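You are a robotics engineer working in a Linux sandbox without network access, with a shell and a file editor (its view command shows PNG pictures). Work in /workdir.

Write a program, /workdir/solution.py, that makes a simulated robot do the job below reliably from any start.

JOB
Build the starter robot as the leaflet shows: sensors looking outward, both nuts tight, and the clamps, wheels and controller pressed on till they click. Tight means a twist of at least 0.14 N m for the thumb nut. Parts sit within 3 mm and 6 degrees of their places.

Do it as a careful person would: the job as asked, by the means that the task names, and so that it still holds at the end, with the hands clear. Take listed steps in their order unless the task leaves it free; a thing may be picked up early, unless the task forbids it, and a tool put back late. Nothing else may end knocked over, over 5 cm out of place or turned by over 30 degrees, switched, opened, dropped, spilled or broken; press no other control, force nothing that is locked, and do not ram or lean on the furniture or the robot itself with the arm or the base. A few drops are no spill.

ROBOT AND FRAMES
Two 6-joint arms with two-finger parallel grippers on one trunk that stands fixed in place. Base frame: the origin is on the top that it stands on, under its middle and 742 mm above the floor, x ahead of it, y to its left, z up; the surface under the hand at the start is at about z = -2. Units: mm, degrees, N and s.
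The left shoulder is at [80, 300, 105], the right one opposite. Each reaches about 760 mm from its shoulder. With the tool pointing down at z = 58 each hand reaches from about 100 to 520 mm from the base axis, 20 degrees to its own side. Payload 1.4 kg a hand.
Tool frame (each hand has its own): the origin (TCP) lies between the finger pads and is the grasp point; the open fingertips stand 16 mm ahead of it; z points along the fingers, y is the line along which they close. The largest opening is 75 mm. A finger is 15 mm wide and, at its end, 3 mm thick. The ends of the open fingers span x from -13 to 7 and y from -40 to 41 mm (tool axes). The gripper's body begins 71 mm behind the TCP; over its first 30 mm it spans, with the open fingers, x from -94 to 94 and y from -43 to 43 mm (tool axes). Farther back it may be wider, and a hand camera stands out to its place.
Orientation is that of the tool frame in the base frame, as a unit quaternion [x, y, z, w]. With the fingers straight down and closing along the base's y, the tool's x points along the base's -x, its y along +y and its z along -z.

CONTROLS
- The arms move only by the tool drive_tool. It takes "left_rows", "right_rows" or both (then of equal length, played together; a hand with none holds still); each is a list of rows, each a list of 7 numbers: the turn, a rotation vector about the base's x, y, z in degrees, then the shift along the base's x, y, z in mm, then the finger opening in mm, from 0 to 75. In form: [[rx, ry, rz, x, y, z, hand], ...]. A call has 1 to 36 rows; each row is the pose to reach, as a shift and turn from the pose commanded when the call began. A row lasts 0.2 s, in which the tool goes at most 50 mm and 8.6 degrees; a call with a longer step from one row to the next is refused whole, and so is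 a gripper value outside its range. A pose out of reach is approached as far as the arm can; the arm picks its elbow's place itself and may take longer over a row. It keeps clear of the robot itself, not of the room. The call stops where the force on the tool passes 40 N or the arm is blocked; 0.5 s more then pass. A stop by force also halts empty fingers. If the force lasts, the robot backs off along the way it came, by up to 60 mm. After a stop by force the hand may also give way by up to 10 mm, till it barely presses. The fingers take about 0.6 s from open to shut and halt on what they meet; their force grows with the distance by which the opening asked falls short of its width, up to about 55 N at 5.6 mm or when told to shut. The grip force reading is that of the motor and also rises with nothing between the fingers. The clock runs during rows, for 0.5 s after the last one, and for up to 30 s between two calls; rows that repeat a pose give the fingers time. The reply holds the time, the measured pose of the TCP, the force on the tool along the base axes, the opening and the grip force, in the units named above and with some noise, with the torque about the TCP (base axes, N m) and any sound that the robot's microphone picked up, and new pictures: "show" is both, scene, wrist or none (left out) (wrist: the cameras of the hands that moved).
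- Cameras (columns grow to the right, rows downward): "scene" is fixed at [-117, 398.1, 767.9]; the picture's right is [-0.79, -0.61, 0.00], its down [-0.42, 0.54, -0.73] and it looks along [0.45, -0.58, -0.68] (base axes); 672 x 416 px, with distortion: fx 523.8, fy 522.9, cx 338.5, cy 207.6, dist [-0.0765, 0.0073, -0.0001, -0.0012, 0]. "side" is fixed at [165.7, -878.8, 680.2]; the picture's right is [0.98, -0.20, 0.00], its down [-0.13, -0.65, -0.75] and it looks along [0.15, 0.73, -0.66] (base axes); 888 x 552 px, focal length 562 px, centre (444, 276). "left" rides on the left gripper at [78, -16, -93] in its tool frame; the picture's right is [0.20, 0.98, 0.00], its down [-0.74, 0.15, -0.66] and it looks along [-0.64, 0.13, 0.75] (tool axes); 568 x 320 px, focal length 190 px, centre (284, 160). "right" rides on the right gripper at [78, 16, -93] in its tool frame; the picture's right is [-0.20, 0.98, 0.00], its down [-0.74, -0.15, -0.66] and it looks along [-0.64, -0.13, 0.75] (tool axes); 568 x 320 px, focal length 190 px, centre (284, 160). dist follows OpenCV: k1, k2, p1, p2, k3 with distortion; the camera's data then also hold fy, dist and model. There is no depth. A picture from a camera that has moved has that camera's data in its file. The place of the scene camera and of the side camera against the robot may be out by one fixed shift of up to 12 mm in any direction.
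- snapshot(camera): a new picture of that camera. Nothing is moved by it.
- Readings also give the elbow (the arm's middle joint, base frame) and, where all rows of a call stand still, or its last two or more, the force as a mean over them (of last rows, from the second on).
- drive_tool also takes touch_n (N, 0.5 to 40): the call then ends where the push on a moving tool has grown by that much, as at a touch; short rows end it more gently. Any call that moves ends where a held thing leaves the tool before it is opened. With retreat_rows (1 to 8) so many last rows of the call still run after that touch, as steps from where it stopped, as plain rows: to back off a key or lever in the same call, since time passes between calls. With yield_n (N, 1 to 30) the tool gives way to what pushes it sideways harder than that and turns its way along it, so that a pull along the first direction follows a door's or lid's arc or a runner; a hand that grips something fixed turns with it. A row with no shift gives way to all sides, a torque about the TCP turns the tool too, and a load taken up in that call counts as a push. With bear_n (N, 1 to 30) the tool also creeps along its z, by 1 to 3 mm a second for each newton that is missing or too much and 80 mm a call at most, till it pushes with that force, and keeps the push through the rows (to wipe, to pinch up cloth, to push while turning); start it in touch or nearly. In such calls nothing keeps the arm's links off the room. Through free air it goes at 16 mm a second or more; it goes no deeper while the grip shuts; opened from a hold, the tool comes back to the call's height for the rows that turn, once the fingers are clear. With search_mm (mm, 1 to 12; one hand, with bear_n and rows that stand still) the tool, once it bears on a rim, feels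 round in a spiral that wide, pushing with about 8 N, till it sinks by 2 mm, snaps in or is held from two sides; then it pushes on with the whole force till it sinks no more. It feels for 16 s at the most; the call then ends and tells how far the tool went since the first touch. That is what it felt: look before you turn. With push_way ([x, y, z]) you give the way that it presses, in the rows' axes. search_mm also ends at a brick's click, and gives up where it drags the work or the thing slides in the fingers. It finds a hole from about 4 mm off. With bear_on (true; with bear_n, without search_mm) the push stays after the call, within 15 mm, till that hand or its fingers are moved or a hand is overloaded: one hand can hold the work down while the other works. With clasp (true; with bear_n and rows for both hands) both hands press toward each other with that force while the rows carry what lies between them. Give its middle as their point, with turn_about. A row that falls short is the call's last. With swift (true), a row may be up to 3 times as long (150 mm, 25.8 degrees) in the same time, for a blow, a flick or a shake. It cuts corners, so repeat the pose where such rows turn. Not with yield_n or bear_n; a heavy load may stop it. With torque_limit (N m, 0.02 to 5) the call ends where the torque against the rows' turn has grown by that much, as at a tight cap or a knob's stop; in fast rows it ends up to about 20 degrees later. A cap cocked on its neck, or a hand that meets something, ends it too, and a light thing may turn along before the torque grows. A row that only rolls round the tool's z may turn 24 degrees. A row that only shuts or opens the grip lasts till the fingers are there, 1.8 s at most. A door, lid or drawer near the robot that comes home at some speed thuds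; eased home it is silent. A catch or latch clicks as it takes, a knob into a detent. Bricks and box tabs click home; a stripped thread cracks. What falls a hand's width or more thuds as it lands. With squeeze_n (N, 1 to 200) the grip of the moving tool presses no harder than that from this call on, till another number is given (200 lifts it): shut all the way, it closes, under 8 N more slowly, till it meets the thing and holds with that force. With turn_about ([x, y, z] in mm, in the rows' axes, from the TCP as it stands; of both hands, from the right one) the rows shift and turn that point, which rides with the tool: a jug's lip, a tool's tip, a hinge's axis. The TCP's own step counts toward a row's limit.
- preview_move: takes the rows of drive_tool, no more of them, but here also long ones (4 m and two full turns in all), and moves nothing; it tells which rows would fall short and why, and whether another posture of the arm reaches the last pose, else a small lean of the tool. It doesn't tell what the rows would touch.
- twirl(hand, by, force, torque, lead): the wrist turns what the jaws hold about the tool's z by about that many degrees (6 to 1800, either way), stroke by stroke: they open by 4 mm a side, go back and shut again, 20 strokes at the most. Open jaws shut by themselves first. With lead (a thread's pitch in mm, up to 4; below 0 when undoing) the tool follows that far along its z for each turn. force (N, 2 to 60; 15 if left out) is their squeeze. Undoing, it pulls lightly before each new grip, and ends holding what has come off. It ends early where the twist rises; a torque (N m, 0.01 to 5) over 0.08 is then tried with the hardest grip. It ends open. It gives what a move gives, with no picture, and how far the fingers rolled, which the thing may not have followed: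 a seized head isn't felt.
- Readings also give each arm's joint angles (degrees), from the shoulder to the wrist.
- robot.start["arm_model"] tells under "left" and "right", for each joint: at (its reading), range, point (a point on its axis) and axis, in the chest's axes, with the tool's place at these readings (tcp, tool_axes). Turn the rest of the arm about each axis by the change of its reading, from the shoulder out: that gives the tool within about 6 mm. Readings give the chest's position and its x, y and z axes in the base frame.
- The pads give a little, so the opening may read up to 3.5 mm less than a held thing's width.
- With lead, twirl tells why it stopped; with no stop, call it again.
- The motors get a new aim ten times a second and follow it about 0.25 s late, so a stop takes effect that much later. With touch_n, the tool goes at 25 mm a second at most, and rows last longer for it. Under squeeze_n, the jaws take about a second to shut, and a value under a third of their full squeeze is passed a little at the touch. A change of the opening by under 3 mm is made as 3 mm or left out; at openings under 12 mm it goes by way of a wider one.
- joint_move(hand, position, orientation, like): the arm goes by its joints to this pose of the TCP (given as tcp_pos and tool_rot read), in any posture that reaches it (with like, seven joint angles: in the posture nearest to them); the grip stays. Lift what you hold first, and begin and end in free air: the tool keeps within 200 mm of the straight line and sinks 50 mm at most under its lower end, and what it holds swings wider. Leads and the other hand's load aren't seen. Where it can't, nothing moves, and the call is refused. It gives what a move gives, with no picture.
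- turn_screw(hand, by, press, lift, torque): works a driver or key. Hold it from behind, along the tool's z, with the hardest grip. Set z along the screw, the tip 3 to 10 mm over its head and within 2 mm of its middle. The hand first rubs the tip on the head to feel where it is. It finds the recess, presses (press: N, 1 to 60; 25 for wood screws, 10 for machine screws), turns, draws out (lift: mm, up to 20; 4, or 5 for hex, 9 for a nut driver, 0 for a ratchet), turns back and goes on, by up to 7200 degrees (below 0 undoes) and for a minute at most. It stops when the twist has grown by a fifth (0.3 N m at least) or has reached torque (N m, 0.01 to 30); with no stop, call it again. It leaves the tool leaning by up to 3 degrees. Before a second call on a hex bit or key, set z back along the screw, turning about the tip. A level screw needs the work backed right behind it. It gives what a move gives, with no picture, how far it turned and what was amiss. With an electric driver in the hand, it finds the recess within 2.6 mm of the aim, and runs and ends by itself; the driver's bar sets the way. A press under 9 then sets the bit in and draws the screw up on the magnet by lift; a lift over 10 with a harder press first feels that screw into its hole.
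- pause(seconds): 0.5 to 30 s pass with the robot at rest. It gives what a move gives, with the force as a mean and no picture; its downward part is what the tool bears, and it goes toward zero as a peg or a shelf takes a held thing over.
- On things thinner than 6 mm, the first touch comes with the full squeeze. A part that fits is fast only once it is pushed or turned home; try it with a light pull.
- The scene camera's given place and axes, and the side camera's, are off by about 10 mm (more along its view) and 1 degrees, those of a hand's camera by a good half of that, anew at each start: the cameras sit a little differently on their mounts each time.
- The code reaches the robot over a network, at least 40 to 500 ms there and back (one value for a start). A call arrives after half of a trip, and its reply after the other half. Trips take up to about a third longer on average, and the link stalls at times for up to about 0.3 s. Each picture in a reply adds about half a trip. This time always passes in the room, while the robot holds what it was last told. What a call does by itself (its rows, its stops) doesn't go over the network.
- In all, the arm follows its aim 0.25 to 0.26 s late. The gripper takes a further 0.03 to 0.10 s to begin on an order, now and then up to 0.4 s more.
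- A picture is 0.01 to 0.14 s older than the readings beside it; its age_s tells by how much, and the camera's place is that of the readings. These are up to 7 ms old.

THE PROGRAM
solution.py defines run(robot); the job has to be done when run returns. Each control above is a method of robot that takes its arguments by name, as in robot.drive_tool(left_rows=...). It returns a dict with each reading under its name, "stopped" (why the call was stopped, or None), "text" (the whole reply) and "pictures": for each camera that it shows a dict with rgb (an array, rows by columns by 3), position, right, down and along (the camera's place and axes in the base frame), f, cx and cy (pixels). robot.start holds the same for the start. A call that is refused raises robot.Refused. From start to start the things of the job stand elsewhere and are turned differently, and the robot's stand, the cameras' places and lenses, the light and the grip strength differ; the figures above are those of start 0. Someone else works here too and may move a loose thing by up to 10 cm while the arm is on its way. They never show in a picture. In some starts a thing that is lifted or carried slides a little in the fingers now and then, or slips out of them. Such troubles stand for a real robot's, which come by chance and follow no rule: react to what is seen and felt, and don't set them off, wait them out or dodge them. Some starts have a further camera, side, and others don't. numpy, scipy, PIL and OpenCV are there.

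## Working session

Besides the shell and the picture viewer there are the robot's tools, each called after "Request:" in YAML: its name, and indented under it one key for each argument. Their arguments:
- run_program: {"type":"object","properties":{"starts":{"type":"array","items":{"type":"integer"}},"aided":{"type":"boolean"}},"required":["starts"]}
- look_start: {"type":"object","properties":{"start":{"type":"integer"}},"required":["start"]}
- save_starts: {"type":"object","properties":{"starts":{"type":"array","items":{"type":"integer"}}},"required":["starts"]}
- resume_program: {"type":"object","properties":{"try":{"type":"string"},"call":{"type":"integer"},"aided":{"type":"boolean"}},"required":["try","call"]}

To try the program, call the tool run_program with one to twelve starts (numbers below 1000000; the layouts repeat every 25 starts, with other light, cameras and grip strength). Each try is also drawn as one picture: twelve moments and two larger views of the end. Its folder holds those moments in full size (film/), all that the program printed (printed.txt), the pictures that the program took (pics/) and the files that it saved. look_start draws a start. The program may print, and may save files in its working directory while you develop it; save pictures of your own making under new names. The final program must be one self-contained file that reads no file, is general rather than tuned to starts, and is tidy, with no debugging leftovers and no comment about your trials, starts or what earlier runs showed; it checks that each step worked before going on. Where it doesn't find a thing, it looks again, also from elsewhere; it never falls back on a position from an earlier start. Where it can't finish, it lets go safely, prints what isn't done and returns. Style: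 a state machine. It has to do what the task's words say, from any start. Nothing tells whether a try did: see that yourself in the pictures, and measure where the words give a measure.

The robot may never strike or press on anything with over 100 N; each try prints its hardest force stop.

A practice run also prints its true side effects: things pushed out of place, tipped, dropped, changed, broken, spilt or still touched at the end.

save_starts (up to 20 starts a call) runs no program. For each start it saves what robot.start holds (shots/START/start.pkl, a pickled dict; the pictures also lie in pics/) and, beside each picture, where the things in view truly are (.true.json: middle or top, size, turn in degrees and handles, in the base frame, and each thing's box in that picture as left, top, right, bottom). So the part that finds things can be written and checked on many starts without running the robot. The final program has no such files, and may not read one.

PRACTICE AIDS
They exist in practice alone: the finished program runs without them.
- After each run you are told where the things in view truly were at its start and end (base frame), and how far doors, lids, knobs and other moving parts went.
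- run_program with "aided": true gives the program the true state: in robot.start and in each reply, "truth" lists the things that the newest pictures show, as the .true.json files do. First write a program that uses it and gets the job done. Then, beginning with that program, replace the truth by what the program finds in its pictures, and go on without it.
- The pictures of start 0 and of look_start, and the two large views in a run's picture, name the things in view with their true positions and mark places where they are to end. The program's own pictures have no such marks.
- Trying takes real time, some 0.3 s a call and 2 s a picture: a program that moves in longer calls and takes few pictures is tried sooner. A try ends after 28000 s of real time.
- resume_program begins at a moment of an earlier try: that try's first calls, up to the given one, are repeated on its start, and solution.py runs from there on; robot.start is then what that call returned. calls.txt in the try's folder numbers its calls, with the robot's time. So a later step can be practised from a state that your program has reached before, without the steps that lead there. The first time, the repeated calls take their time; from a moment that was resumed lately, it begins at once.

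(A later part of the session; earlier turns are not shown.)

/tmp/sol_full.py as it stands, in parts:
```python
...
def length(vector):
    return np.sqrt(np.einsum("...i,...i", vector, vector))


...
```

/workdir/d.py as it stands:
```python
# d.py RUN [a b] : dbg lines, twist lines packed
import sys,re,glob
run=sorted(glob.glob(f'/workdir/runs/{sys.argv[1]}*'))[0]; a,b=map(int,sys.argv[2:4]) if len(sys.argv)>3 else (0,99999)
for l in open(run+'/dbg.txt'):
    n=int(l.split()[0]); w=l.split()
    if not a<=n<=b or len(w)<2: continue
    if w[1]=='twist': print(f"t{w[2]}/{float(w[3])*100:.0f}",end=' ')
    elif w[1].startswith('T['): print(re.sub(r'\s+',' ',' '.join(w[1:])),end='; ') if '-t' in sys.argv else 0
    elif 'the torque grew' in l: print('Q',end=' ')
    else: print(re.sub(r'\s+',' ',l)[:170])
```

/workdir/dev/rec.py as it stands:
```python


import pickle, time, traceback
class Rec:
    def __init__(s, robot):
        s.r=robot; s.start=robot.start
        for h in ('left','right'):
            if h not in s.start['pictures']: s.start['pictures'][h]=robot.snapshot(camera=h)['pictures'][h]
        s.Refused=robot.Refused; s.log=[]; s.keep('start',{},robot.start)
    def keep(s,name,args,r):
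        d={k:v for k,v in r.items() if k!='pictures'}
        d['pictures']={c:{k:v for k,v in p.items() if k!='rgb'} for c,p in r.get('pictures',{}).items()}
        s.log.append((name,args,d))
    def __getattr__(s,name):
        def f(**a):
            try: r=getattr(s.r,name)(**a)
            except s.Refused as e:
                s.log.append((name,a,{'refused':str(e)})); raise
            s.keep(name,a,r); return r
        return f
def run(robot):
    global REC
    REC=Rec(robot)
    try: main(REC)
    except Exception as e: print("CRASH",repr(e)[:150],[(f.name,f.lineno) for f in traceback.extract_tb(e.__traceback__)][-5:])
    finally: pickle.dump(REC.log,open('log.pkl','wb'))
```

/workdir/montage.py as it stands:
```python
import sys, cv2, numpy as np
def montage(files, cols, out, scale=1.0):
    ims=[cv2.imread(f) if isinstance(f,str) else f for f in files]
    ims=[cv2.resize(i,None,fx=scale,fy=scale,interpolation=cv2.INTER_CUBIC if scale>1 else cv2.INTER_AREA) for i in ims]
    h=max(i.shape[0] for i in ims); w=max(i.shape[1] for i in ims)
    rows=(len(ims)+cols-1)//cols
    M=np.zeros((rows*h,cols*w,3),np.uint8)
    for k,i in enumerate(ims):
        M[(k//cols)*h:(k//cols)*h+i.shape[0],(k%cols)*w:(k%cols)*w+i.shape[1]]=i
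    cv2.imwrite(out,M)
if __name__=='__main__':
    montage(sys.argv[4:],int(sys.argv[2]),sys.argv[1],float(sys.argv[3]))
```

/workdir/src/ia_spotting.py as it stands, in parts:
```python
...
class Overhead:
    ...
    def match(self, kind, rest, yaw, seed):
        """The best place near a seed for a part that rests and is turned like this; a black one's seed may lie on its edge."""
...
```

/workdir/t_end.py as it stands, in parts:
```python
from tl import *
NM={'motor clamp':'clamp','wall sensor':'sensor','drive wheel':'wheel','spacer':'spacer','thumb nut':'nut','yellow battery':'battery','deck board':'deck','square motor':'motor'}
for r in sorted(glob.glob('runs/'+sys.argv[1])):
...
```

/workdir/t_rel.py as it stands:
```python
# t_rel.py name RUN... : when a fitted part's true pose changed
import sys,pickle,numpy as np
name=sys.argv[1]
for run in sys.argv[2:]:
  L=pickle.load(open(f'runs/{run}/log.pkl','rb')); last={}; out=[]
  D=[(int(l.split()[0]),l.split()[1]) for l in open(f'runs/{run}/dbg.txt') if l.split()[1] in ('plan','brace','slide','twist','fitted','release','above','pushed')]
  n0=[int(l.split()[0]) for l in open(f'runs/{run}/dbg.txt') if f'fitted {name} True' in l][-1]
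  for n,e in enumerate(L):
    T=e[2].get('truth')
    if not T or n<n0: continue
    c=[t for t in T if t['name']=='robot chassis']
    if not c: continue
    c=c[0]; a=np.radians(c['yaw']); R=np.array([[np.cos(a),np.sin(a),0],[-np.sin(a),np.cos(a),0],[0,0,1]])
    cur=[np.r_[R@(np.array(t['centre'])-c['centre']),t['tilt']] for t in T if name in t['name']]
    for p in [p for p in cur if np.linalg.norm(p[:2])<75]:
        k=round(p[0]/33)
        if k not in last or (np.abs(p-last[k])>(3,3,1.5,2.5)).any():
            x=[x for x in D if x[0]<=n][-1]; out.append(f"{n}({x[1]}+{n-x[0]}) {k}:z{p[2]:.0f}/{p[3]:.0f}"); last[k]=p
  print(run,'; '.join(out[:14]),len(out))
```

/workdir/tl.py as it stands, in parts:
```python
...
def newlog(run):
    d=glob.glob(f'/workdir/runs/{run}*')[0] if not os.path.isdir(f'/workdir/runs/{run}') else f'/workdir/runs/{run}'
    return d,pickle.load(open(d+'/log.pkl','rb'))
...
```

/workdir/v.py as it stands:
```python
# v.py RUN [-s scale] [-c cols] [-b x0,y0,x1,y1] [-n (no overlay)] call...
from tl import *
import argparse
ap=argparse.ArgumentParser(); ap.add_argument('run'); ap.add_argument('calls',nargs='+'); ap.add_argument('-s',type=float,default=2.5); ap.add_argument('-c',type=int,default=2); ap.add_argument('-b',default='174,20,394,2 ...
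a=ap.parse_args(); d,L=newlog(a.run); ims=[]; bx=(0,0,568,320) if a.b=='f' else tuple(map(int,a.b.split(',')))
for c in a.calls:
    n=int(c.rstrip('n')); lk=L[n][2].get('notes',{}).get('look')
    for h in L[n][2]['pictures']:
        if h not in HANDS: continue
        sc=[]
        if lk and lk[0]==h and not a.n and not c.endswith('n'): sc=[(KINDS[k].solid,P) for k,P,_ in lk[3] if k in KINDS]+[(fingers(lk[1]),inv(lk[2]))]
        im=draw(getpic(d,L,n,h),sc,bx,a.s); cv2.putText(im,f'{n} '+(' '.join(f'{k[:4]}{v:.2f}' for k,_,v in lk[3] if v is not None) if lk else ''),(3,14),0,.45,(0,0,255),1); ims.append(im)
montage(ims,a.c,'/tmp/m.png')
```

```bash
cd /workdir && python3 d.py 055_start83 20 150 | cut -c1-150 | head -40; cat > t_pr.py <<'E'
# inspections: measured proud against truth
import glob,re,collections,numpy as np,sys
R=collections.defaultdict(list)
for f in sorted(f for g in sys.argv[1:] for f in glob.glob(f'/workdir/runs/{g}/dbg.txt')):
    for l in open(f):
        m=re.match(r'(\d+)\s+fitted (\w+) (\w+) (\S+) (\S+) T.*? \[(.*?)\]/(\d+)',l)
        if m: R[m[2]].append((f.split('/')[3][1:].replace('_start',':'),int(m[1]),m[3]=='True',float(m[4]),float(m[5]),int(m[6].split()[2]),int(m[7])))
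for k in ('motor','sensor','battery','spacer','deck'):
    print(k,len(R[k]),'not home:',' '.join(f"{r[0]}@{r[1]}:{r[3]}/{r[4]}/T{r[5]},{r[6]%90}" for r in R[k] if not r[2]))
    print('   home but high',[(r[0],r[1],r[3],r[5],r[6]) for r in R[k] if r[2] and r[5]>=2 and k!='deck'])
E
python3 t_pr.py '048_*' '05[25]_*'
```

```text
25 picked -0.8 [ 0. 0.1 -0.1 1.5 0.1 2.6] 
29 above [-0.1 0.2 0.3 -0.8 0. 11.8] T[294, 136, 19]-70/0 [-1 -1 12]/90 
30 in [ 0. -0.1 0.2 -1.5 -0.2 5.2] [ 0.3 0.6 -0.6] T[294, 136, 19]-70/0 [-2 0 5]/90 
31 in [ 0.1 -0.1 0.2 -1. 0.3 4.1] [0.1 0.6 2.6] T[294, 136, 19]-70/1 [-1 0 4]/90 
32 in [ 0.2 0. 0.3 -0.9 0.2 4. ] [0.1 0.4 2.8] T[294, 136, 19]-70/0 [-1 0 4]/90 
34 pushed [-0. -0.1 -0.2 1.8 0.1 0.4] 15 T[294, 136, 19]-70/0 [ 1 -1 2]/84 
36 release 3.0 0.2 
37 fitted motor False 2.4 0.53 T[294, 135, 19]-70/0 [0 0 2]/84 
45 pressed 32 [-1. -1. 4.4] T[293, 138, 21]-70/4 [ 1 -1 0]/88 
46 fitted motor False 2.7 0.55 T[293, 138, 19]-69/0 [0 0 2]/84 
46 TROUBLE Trouble('the motor is not fast') [('fasten', 2707)] 
55 pressed 32 [1.3 0.6 5.1] T[293, 140, 19]-68/0 [0 0 2]/84 
56 fitted motor False 2.6 0.58 T[293, 140, 19]-68/0 [0 0 2]/84 
56 TROUBLE Trouble('the motor is not fast') [('fasten', 2707)] 
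66 picked -1.2 [ 0.2 -0.1 -0.2 0.1 -0.2 0.6] 
71 set 11.1 
71 TROUBLE Trouble('something lies where the motor was to be put') [('put_aside', 2670), ('set_down', 2167)] 
73 plan motor 14 left [114.5 57.1] [305.5 171.4] [0] 
74 TROUBLE Lost('the chassis is not where it was') [('deliver', 2649), ('fit', 2386), ('watch', 2087)] 
106 TROUBLE Trouble('the chassis was not found') [('seek_chassis', 2626)] 
115 plan motor 54 left [138.1 619.2] [335. 300.] [0] 
121 set 0.6 
123 release 9.700000000000003 0.5 
125 plan motor 37 left [328.4 300.2] [400.9 45. ] [0, 0] 
137 picked -1.0 [-0. -0.4 -0.1 -0.3 0.3 0.3] 
145 above [-0. -0.4 -0.2 -0.3 -0.5 10.8] T[381, 21, 19]-86/0 [-1 -1 10]/90 
146 in [ 0.1 -0.5 -0. 0.5 0.3 9.6] [0.1 0.2 0.5] T[381, 21, 19]-86/0 [0 0 9]/90 
147 in [-0. -0.4 -0. 0.3 -0.2 8.1] [0.3 0.6 0.6] T[381, 21, 19]-86/0 [-1 0 7]/90 
148 in [-0.1 -0.3 0.5 0.5 0.8 6.3] [-0.2 -0.1 -0.1] T[381, 20, 19]-86/0 [-1 1 6]/90 
149 in [-0.1 -0.3 0.8 0.5 1.1 6.2] [ 0. -0.2 -0.1] T[381, 20, 19]-86/0 [0 2 5]/90 
motor 80 not home: 48:62@79:1.5/0.56/T2,84 48:74@53:1.9/0.54/T0,0 52:72@43:1.6/0.53/T1,89 52:99@84:2.0/0.48/T1,89 55:77@87:1.7/0.43/T1,0 55:80@109:1.9/0.42/T3,82 55:80@117:4.1/0.42/T3,82 55:83@37:2.4/0.53/T2,84 55:83@46:2.7/0.55/T2,84 55:83@56:2.6/0.58/T2,84 55:88@96:1.1/0.36/T2,86
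   home but high [('48:52', 93, -0.0, 3, 82), ('48:62', 87, 0.6, 2, 84), ('55:80', 125, 0.4, 3, 82)]
sensor 110 not home: 52:51@323:2.6/0.53/T0,2 55:77@454:4.8/0.49/T-1,10 55:77@467:4.8/0.2/T9,5 55:77@484:3.5/0.5/T1,5 55:77@516:0.0/0.02/T4,7 55:78@425:2.6/0.74/T0,1 55:78@435:3.8/0.73/T-1,0 55:78@447:3.8/0.75/T-1,0 55:78@494:3.9/0.73/T0,1
   home but high [('55:77', 528, 0.7, 4, 7)]
battery 34 not home: 
   home but high []
spacer 135 not home: 52:65@626:1.2/0.31/T0,0 52:99@801:1.5/0.31/T0,0 55:75@428:-0.4/0.34/T0,0
   home but high []
deck 33 not home: 52:65@810:-3.1/0.35/T0,0 55:86@620:2.7/0.43/T2,2
   home but high []
```

```bash
cd /workdir && python3 t_rel.py motor 055_start80 048_start52 048_start62 055_start88 055_start83 | cut -c1-420; python3 d.py 055_start80 98 126 | cut -c1-130;  python3 v.py 055_start83 37n 44n 56n 62n -s 4 -b 220,70,355,180 -c 2
```

```text
055_start80 125(plan+0) -1:z-4/90; 125(plan+0) 1:z-1/82; 154(plan+11) 1:z46/0; 155(plan+12) 1:z-1/82; 155(plan+12) 1:z23/0; 156(plan+13) 1:z-1/82; 156(plan+13) 1:z19/1; 157(plan+14) 1:z-1/82; 157(plan+14) 1:z16/1; 158(plan+15) 1:z-1/82; 158(plan+15) 1:z16/0; 159(above+0) 1:z-1/82; 159(above+0) 1:z16/0; 160(above+1) 1:z-1/82 3214
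048_start52 93(plan+0) -1:z-1/82; 93(plan+0) 1:z-3/89; 130(plan+13) -1:z45/0; 131(plan+14) -1:z-1/82; 131(plan+14) -1:z25/0; 132(plan+15) -1:z-1/82; 132(plan+15) -1:z19/1; 133(plan+16) -1:z-1/82; 133(plan+16) -1:z16/1; 134(plan+17) -1:z-1/82; 134(plan+17) -1:z15/1; 135(above+0) -1:z-1/82; 135(above+0) -1:z14/0; 136(above+1) -1:z-1/82 4206
048_start62 128(plan+0) 1:z-5/89; 128(plan+0) -1:z-2/84; 165(plan+13) 1:z42/0; 166(plan+14) 1:z-5/89; 166(plan+14) 1:z25/0; 167(plan+15) 1:z-5/89; 167(plan+15) 1:z18/1; 168(plan+16) 1:z-5/89; 168(plan+16) 1:z17/0; 169(plan+17) 1:z-5/89; 169(plan+17) 1:z17/0; 170(plan+18) 1:z-5/89; 170(plan+18) 1:z15/0; 171(plan+19) 1:z-5/89 2252
055_start88 105(plan+0) -1:z-4/90; 105(plan+0) 1:z-4/90; 137(plan+13) -1:z44/1; 138(plan+14) -1:z-4/90; 138(plan+14) -1:z24/1; 139(plan+15) -1:z-4/90; 139(plan+15) -1:z19/1; 140(above+0) -1:z-4/90; 140(above+0) -1:z15/1; 141(above+1) -1:z-4/90; 141(above+1) -1:z11/1; 142(above+2) -1:z-4/90; 142(above+2) -1:z7/1; 143(above+3) -1:z-4/90 3058
055_start83 231(plan+0) -1:z-5/90; 231(plan+0) 1:z-5/90; 262(plan+10) 1:z46/0; 263(plan+11) 1:z-5/90; 263(plan+11) 1:z16/1; 264(plan+12) 1:z-5/90; 264(plan+12) 1:z16/1; 265(above+0) 1:z-5/90; 265(above+0) 1:z15/0; 266(above+1) 1:z-5/90; 266(above+1) 1:z9/0; 267(above+2) 1:z-5/90; 267(above+2) 1:z5/0; 268(above+3) 1:z-5/90 3218
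101 above [-0.4 -0.2 0.1 1.3 0. 11. ] T[355, -165, 22]-107/0 [ 3 1 12]/90 
102 in [ 0. -0.2 0.3 1.1 1. 5.9] [-0.1 -0.3 0.3] T[355, -165, 22]-107/0 [3 2 7]/90 
103 in [-0. -0.3 -0.2 0.6 0.6 3. ] [-2.2 -1.5 1. ] T[355, -165, 22]-107/0 [2 0 5]/90 
104 in [ 0. -0.2 -0.4 0.7 0.7 3. ] [1.7 1.5 4.2] T[355, -165, 22]-107/0 [2 0 5]/90 
106 pushed [ 0.1 -0.4 0.7 -0.6 -0.2 0.6] 15 T[355, -166, 22]-107/0 [2 0 4]/84 
108 release 4.0 0.2 
109 fitted motor False 1.9 0.42 T[355, -166, 22]-107/0 [2 0 3]/82 
116 pressed 30 [-0.4 0.9 5.9] T[355, -166, 22]-107/0 [2 0 3]/82 
117 fitted motor False 4.1 0.42 T[355, -166, 22]-107/0 [2 0 3]/82 
117 TROUBLE Trouble('the motor is not fast') [('fasten', 2707)] 
124 pressed 32 [-0.7 -0.3 6. ] T[355, -168, 22]-108/0 [1 1 3]/82 
125 fitted motor True 0.4 0.42 T[355, -168, 22]-108/0 [2 0 3]/82 
125 plan clamp 57 left [159. -23.6] [230.1 20.1] [-45, 34] 
```

View /tmp/m.png

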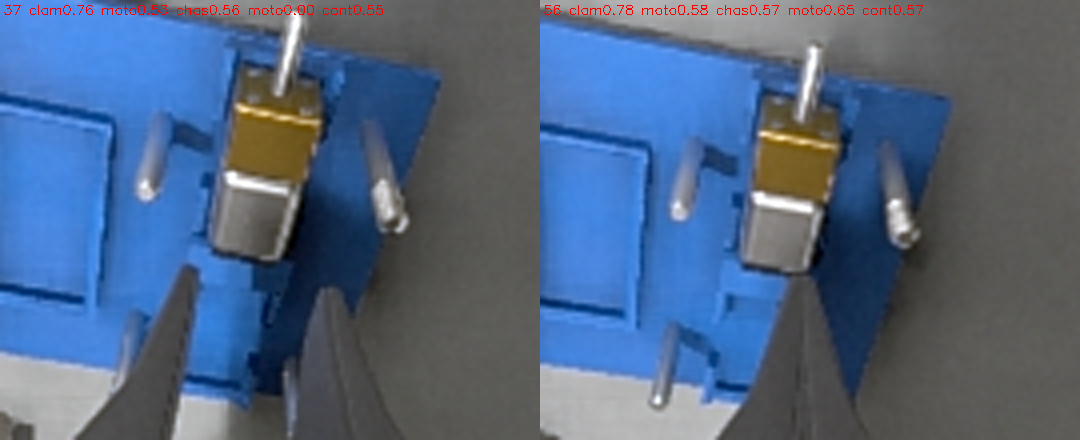

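```bash
cd /workdir && cat > t_mo.py <<'E'
from tl import *
for run,n0 in (('055_start80',109),('048_start52',93),('048_start62',79),('055_start88',96)):
    d,L=newlog(run); prev=None; out=[]
    for n in range(n0,n0+400):
        T=L[n][2].get('truth',[]); c=[t for t in T if 'chassis' in t['name']]
        if not c: continue
        v=max([min(t['tilt'],abs(90-t['tilt']),180-t['tilt']) for t in T if t['name']=='square motor' and length(np.subtract(t['centre'],c[0]['centre']))<50 and t['centre'][2]<c[0]['centre'][2]+1],default=None)
        if v is not None and (prev is None or abs(v-prev)>1): out.append((n,v)); prev=v
    print(run,out)
    n=out[-1][0]; print(*[re.sub(r'\s+',' ',l)[:110] for l in open(d+'/dbg.txt') if n-22<=int(l.split()[0])<=n+12 and ' in ' not in l],sep='\n')
E
python3 t_mo.py; python3 d.py 048_start52 80 93 | cut -c1-130;  python3 d.py 048_start62 68 79 | cut -c1-130
```

```text
055_start80 [(109, 8), (115, 5), (116, 8), (123, 6), (124, 8), (189, 6), (234, 3), (239, 1)]
221 wiggled [ 1.6 1. 0.4 -1.6 -3.9 8.6] [ 0.7 0. -0.2] T[344, -169, 22]-110/0 [-3 -2 12]/2 
222 beside 
230 above [-0. 0.2 0.2 0.6 1. 18.2] T[344, -169, 22]-110/0 [-1 -3 22]/0 
234 wiggled [ 0.3 -0.2 0.3 0.6 3.7 13. ] [-1. 0.1 -0.7] T[344, -169, 22]-110/0 [-1 -1 16]/0 
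239 release 8.2 0.4 
240 fitted clamp False 2.2 0.6 T[343, -169, 22]-111/0 [1 0 2]/0 
246 > heard: snap 
247 pressed 32 [1.7 0.1 2.5] T[343, -169, 22]-111/0 [0 0 1]/0 
248 fitted clamp True 1.4 0.61 T[343, -169, 22]-111/0 [0 0 1]/0 
248 plan clamp 67 right [ 241. -216.6] [210. -25.] [0, 0] 
048_start52 [(93, 8), (142, 6), (155, 1)]
135 above [ 0.2 0.1 0.1 0. 0.7 16.4] T[355, -82, 22]136/0 [ 0 2 17]/0 
142 wiggled [ 0.1 -0.1 0.1 2. 0.4 6. ] [ 1. -0.5 0.1] T[353, -84, 22]135/0 [0 1 7]/0 
145 release 9.2 0.2 
146 fitted clamp False 1.8 0.77 T[355, -86, 22]136/0 [0 1 2]/5 
155 > heard: snap 
156 pressed 32 [-0.7 2. 2.6] T[354, -86, 22]136/0 [0 0 0]/0 
157 fitted clamp True -0.0 0.64 T[354, -86, 22]136/0 [0 0 0]/0 
157 plan clamp 38 right [205.4 -79.1] [ 385. -225.] [0, 0] 
048_start62 [(79, 6), (271, 1)]
252 above [-0.1 -0.2 0. 0.3 -0.4 16.1] T[319, 100, 18]169/0 [ 1 -2 16]/0 
258 wiggled [ 0.4 0.2 -0.1 -0.3 -2. 5.5] [-0.7 0.4 2.3] T[319, 101, 18]169/0 [0 0 6]/1 
261 release 9.2 0.1 
262 fitted clamp False 2.1 0.6 T[322, 99, 18]170/0 [1 0 2]/5 
271 > heard: snap 
272 pressed 32 [0.3 1.4 1.6] T[322, 99, 18]170/0 [1 0 0]/0 
273 fitted clamp True -0.7 0.61 T[322, 99, 18]170/0 [1 0 0]/0 
273 plan wheel 3 right [192.3 -91.1] [368.3 67.9] [0, 0] 
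283 picked -0.7 [-0. 0.1 0. -0.6 -0. -0.2] 
055_start88 [(96, 4), (103, 0)]
84 picked -0.9 [ 0. 0.1 -0.1 -0.2 0. 0.5] 
89 above [-0.1 0.1 -0.2 -1.1 -0.5 11.6] T[298, 386, 24]127/0 [-1 -1 11]/90 
93 pushed [-0.5 0.8 -0.2 1.1 -0.1 1.7] 15 T[299, 384, 24]127/0 [ 0 -1 2]/86 
95 release 5.0 0.0 
96 fitted motor False 1.1 0.36 T[299, 384, 24]127/0 [0 0 2]/86 
104 pressed 32 [-0.9 0.2 1.6] T[299, 384, 24]127/0 [ 0 0 -1]/90 
105 fitted motor True 1.2 0.6 T[299, 384, 24]127/0 [0 0 0]/90 
105 plan clamp 30 left [256.3 158.5] [403.1 475. ] [22, -45] 
115 picked -1.2 [-0. 0.2 0. -1.1 -0. 4.7] 
85 above [ 0.2 -0. 0. -1. 0.3 12.1] T[354, -82, 22]136/0 [-3 1 13]/90 
86 in [ 0.3 -0.1 -0. -1. 0.2 5.6] [ 0. 0. -0.4] T[354, -82, 22]136/0 [-3 0 7]/90 
87 in [-0.2 0.4 -0.2 -0.6 0.5 2.7] [0.9 1.7 2.1] T[354, -82, 22]136/0 [-3 1 5]/90 
88 in [-0.4 0.5 -0.1 -0.5 -0.3 2.6] [-0.4 0.6 3.6] T[355, -82, 22]136/0 [-3 1 5]/90 
90 pushed [-0.5 0.7 -0.2 0.7 -0.1 0.4] 15 T[355, -82, 22]136/0 [-1 1 4]/83 
92 release 4.0 0.3 
93 fitted motor True -0.0 0.55 T[355, -82, 22]136/0 [-2 0 3]/82 
93 plan clamp 27 right [ 520.1 -361.9] [ 385. -231.9] [-34, 34] 
73 wiggled [ 2.1 2.8 0. 3.5 -0.4 3.9] [ 0.4 -0.7 3.1] T[318, 99, 18]169/0 [-2 -2 4]/88 
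74 in [0.8 0.4 0.4 0.5 1.1 1.4] [-0.1 1.3 1.7] T[322, 99, 22]169/8 [ 0 0 -1]/90 
76 pushed [1.1 0.3 0.3 0.5 1. 1.2] 20 T[322, 99, 22]169/8 [-1 0 -1]/90 
78 release 3.0 0.0 
79 fitted motor False 1.5 0.56 T[319, 100, 18]170/0 [0 0 2]/84 
```

```bash
cd /workdir && ls && wc -l src/*.py dev/*.py && cat mk.sh
```

```text
ba.py
cl.py
d.py
dev
dp.py
ed.py
exp
f6.py
fing.py
ins.py
late.py
leaf.pkl
leaf50.pkl
lg.py
mk.sh
montage.py
mv.py
off.py
pics
runs
rw.py
shots
shp.py
solution.py
src
st.py
start0
t_63.py
t_a.py
t_arm.py
t_asm.py
t_ba.py
t_ba2.py
t_br.py
t_br2.py
t_br3.py
t_c1.py
t_cf.py
t_chas.py
t_cl.py
t_cm.py
t_ctl.py
t_dbg.py
t_det.py
t_det2.py
t_det3.py
t_dr.py
t_dr2.py
t_dr3.py
t_dr4.py
t_ekf.py
t_ekf2.py
t_ekf3.py
t_end.py
t_far.py
t_far2.py
t_fd.py
t_fing.py
t_flip.py
t_geo.py
t_k.py
t_l2.py
t_l3.py
t_leaf.py
t_ll.py
t_map.py
t_meet.py
t_mo.py
t_mount.py
t_nut.py
t_p.py
t_plan.py
t_pr.py
t_q.py
t_rel.py
t_rest.py
t_rv.py
t_seed.py
t_slide.py
t_sp.py
t_sv.py
t_sv2.py
t_sv3.py
t_tilt.py
t_tk.py
t_tmp.py
t_tmp2.py
t_tmp3.py
t_v.py
t_v2.py
t_wall.py
tf.py
tl.py
tr.py
tru.py
tt.py
v.py
vf.py
vp.py
vz.py
   161 src/a_geometry.py
   125 src/b_solids.py
    74 src/c_shapes.py
   186 src/d_picture.py
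    92 src/e_world.py
   169 src/f_kit.py
   151 src/g_arms.py
   210 src/h_room.py
   145 src/i_eyes.py
    44 src/ia_leaflet.py
   142 src/ia_spotting.py
   241 src/ib_survey.py
   323 src/j_plans.py
   353 src/k_skills.py
   147 src/l_fastening.py
   200 src/m_builder.py
    83 dev/aid.py
    26 dev/rec.py
  2872 total
#!/bin/bash
# [RESUME="runs/X/state_N.pkl ..."] ./mk.sh exp/X.py
cd /workdir; cat src/*.py dev/rec.py dev/aid.py "$@" > solution.py
for r in $RESUME; do echo "import base64; STATES.append(pickle.loads(base64.b64decode('$(base64 -w0 $r)')))" >> solution.py; done
python3 -c "import solution"
```

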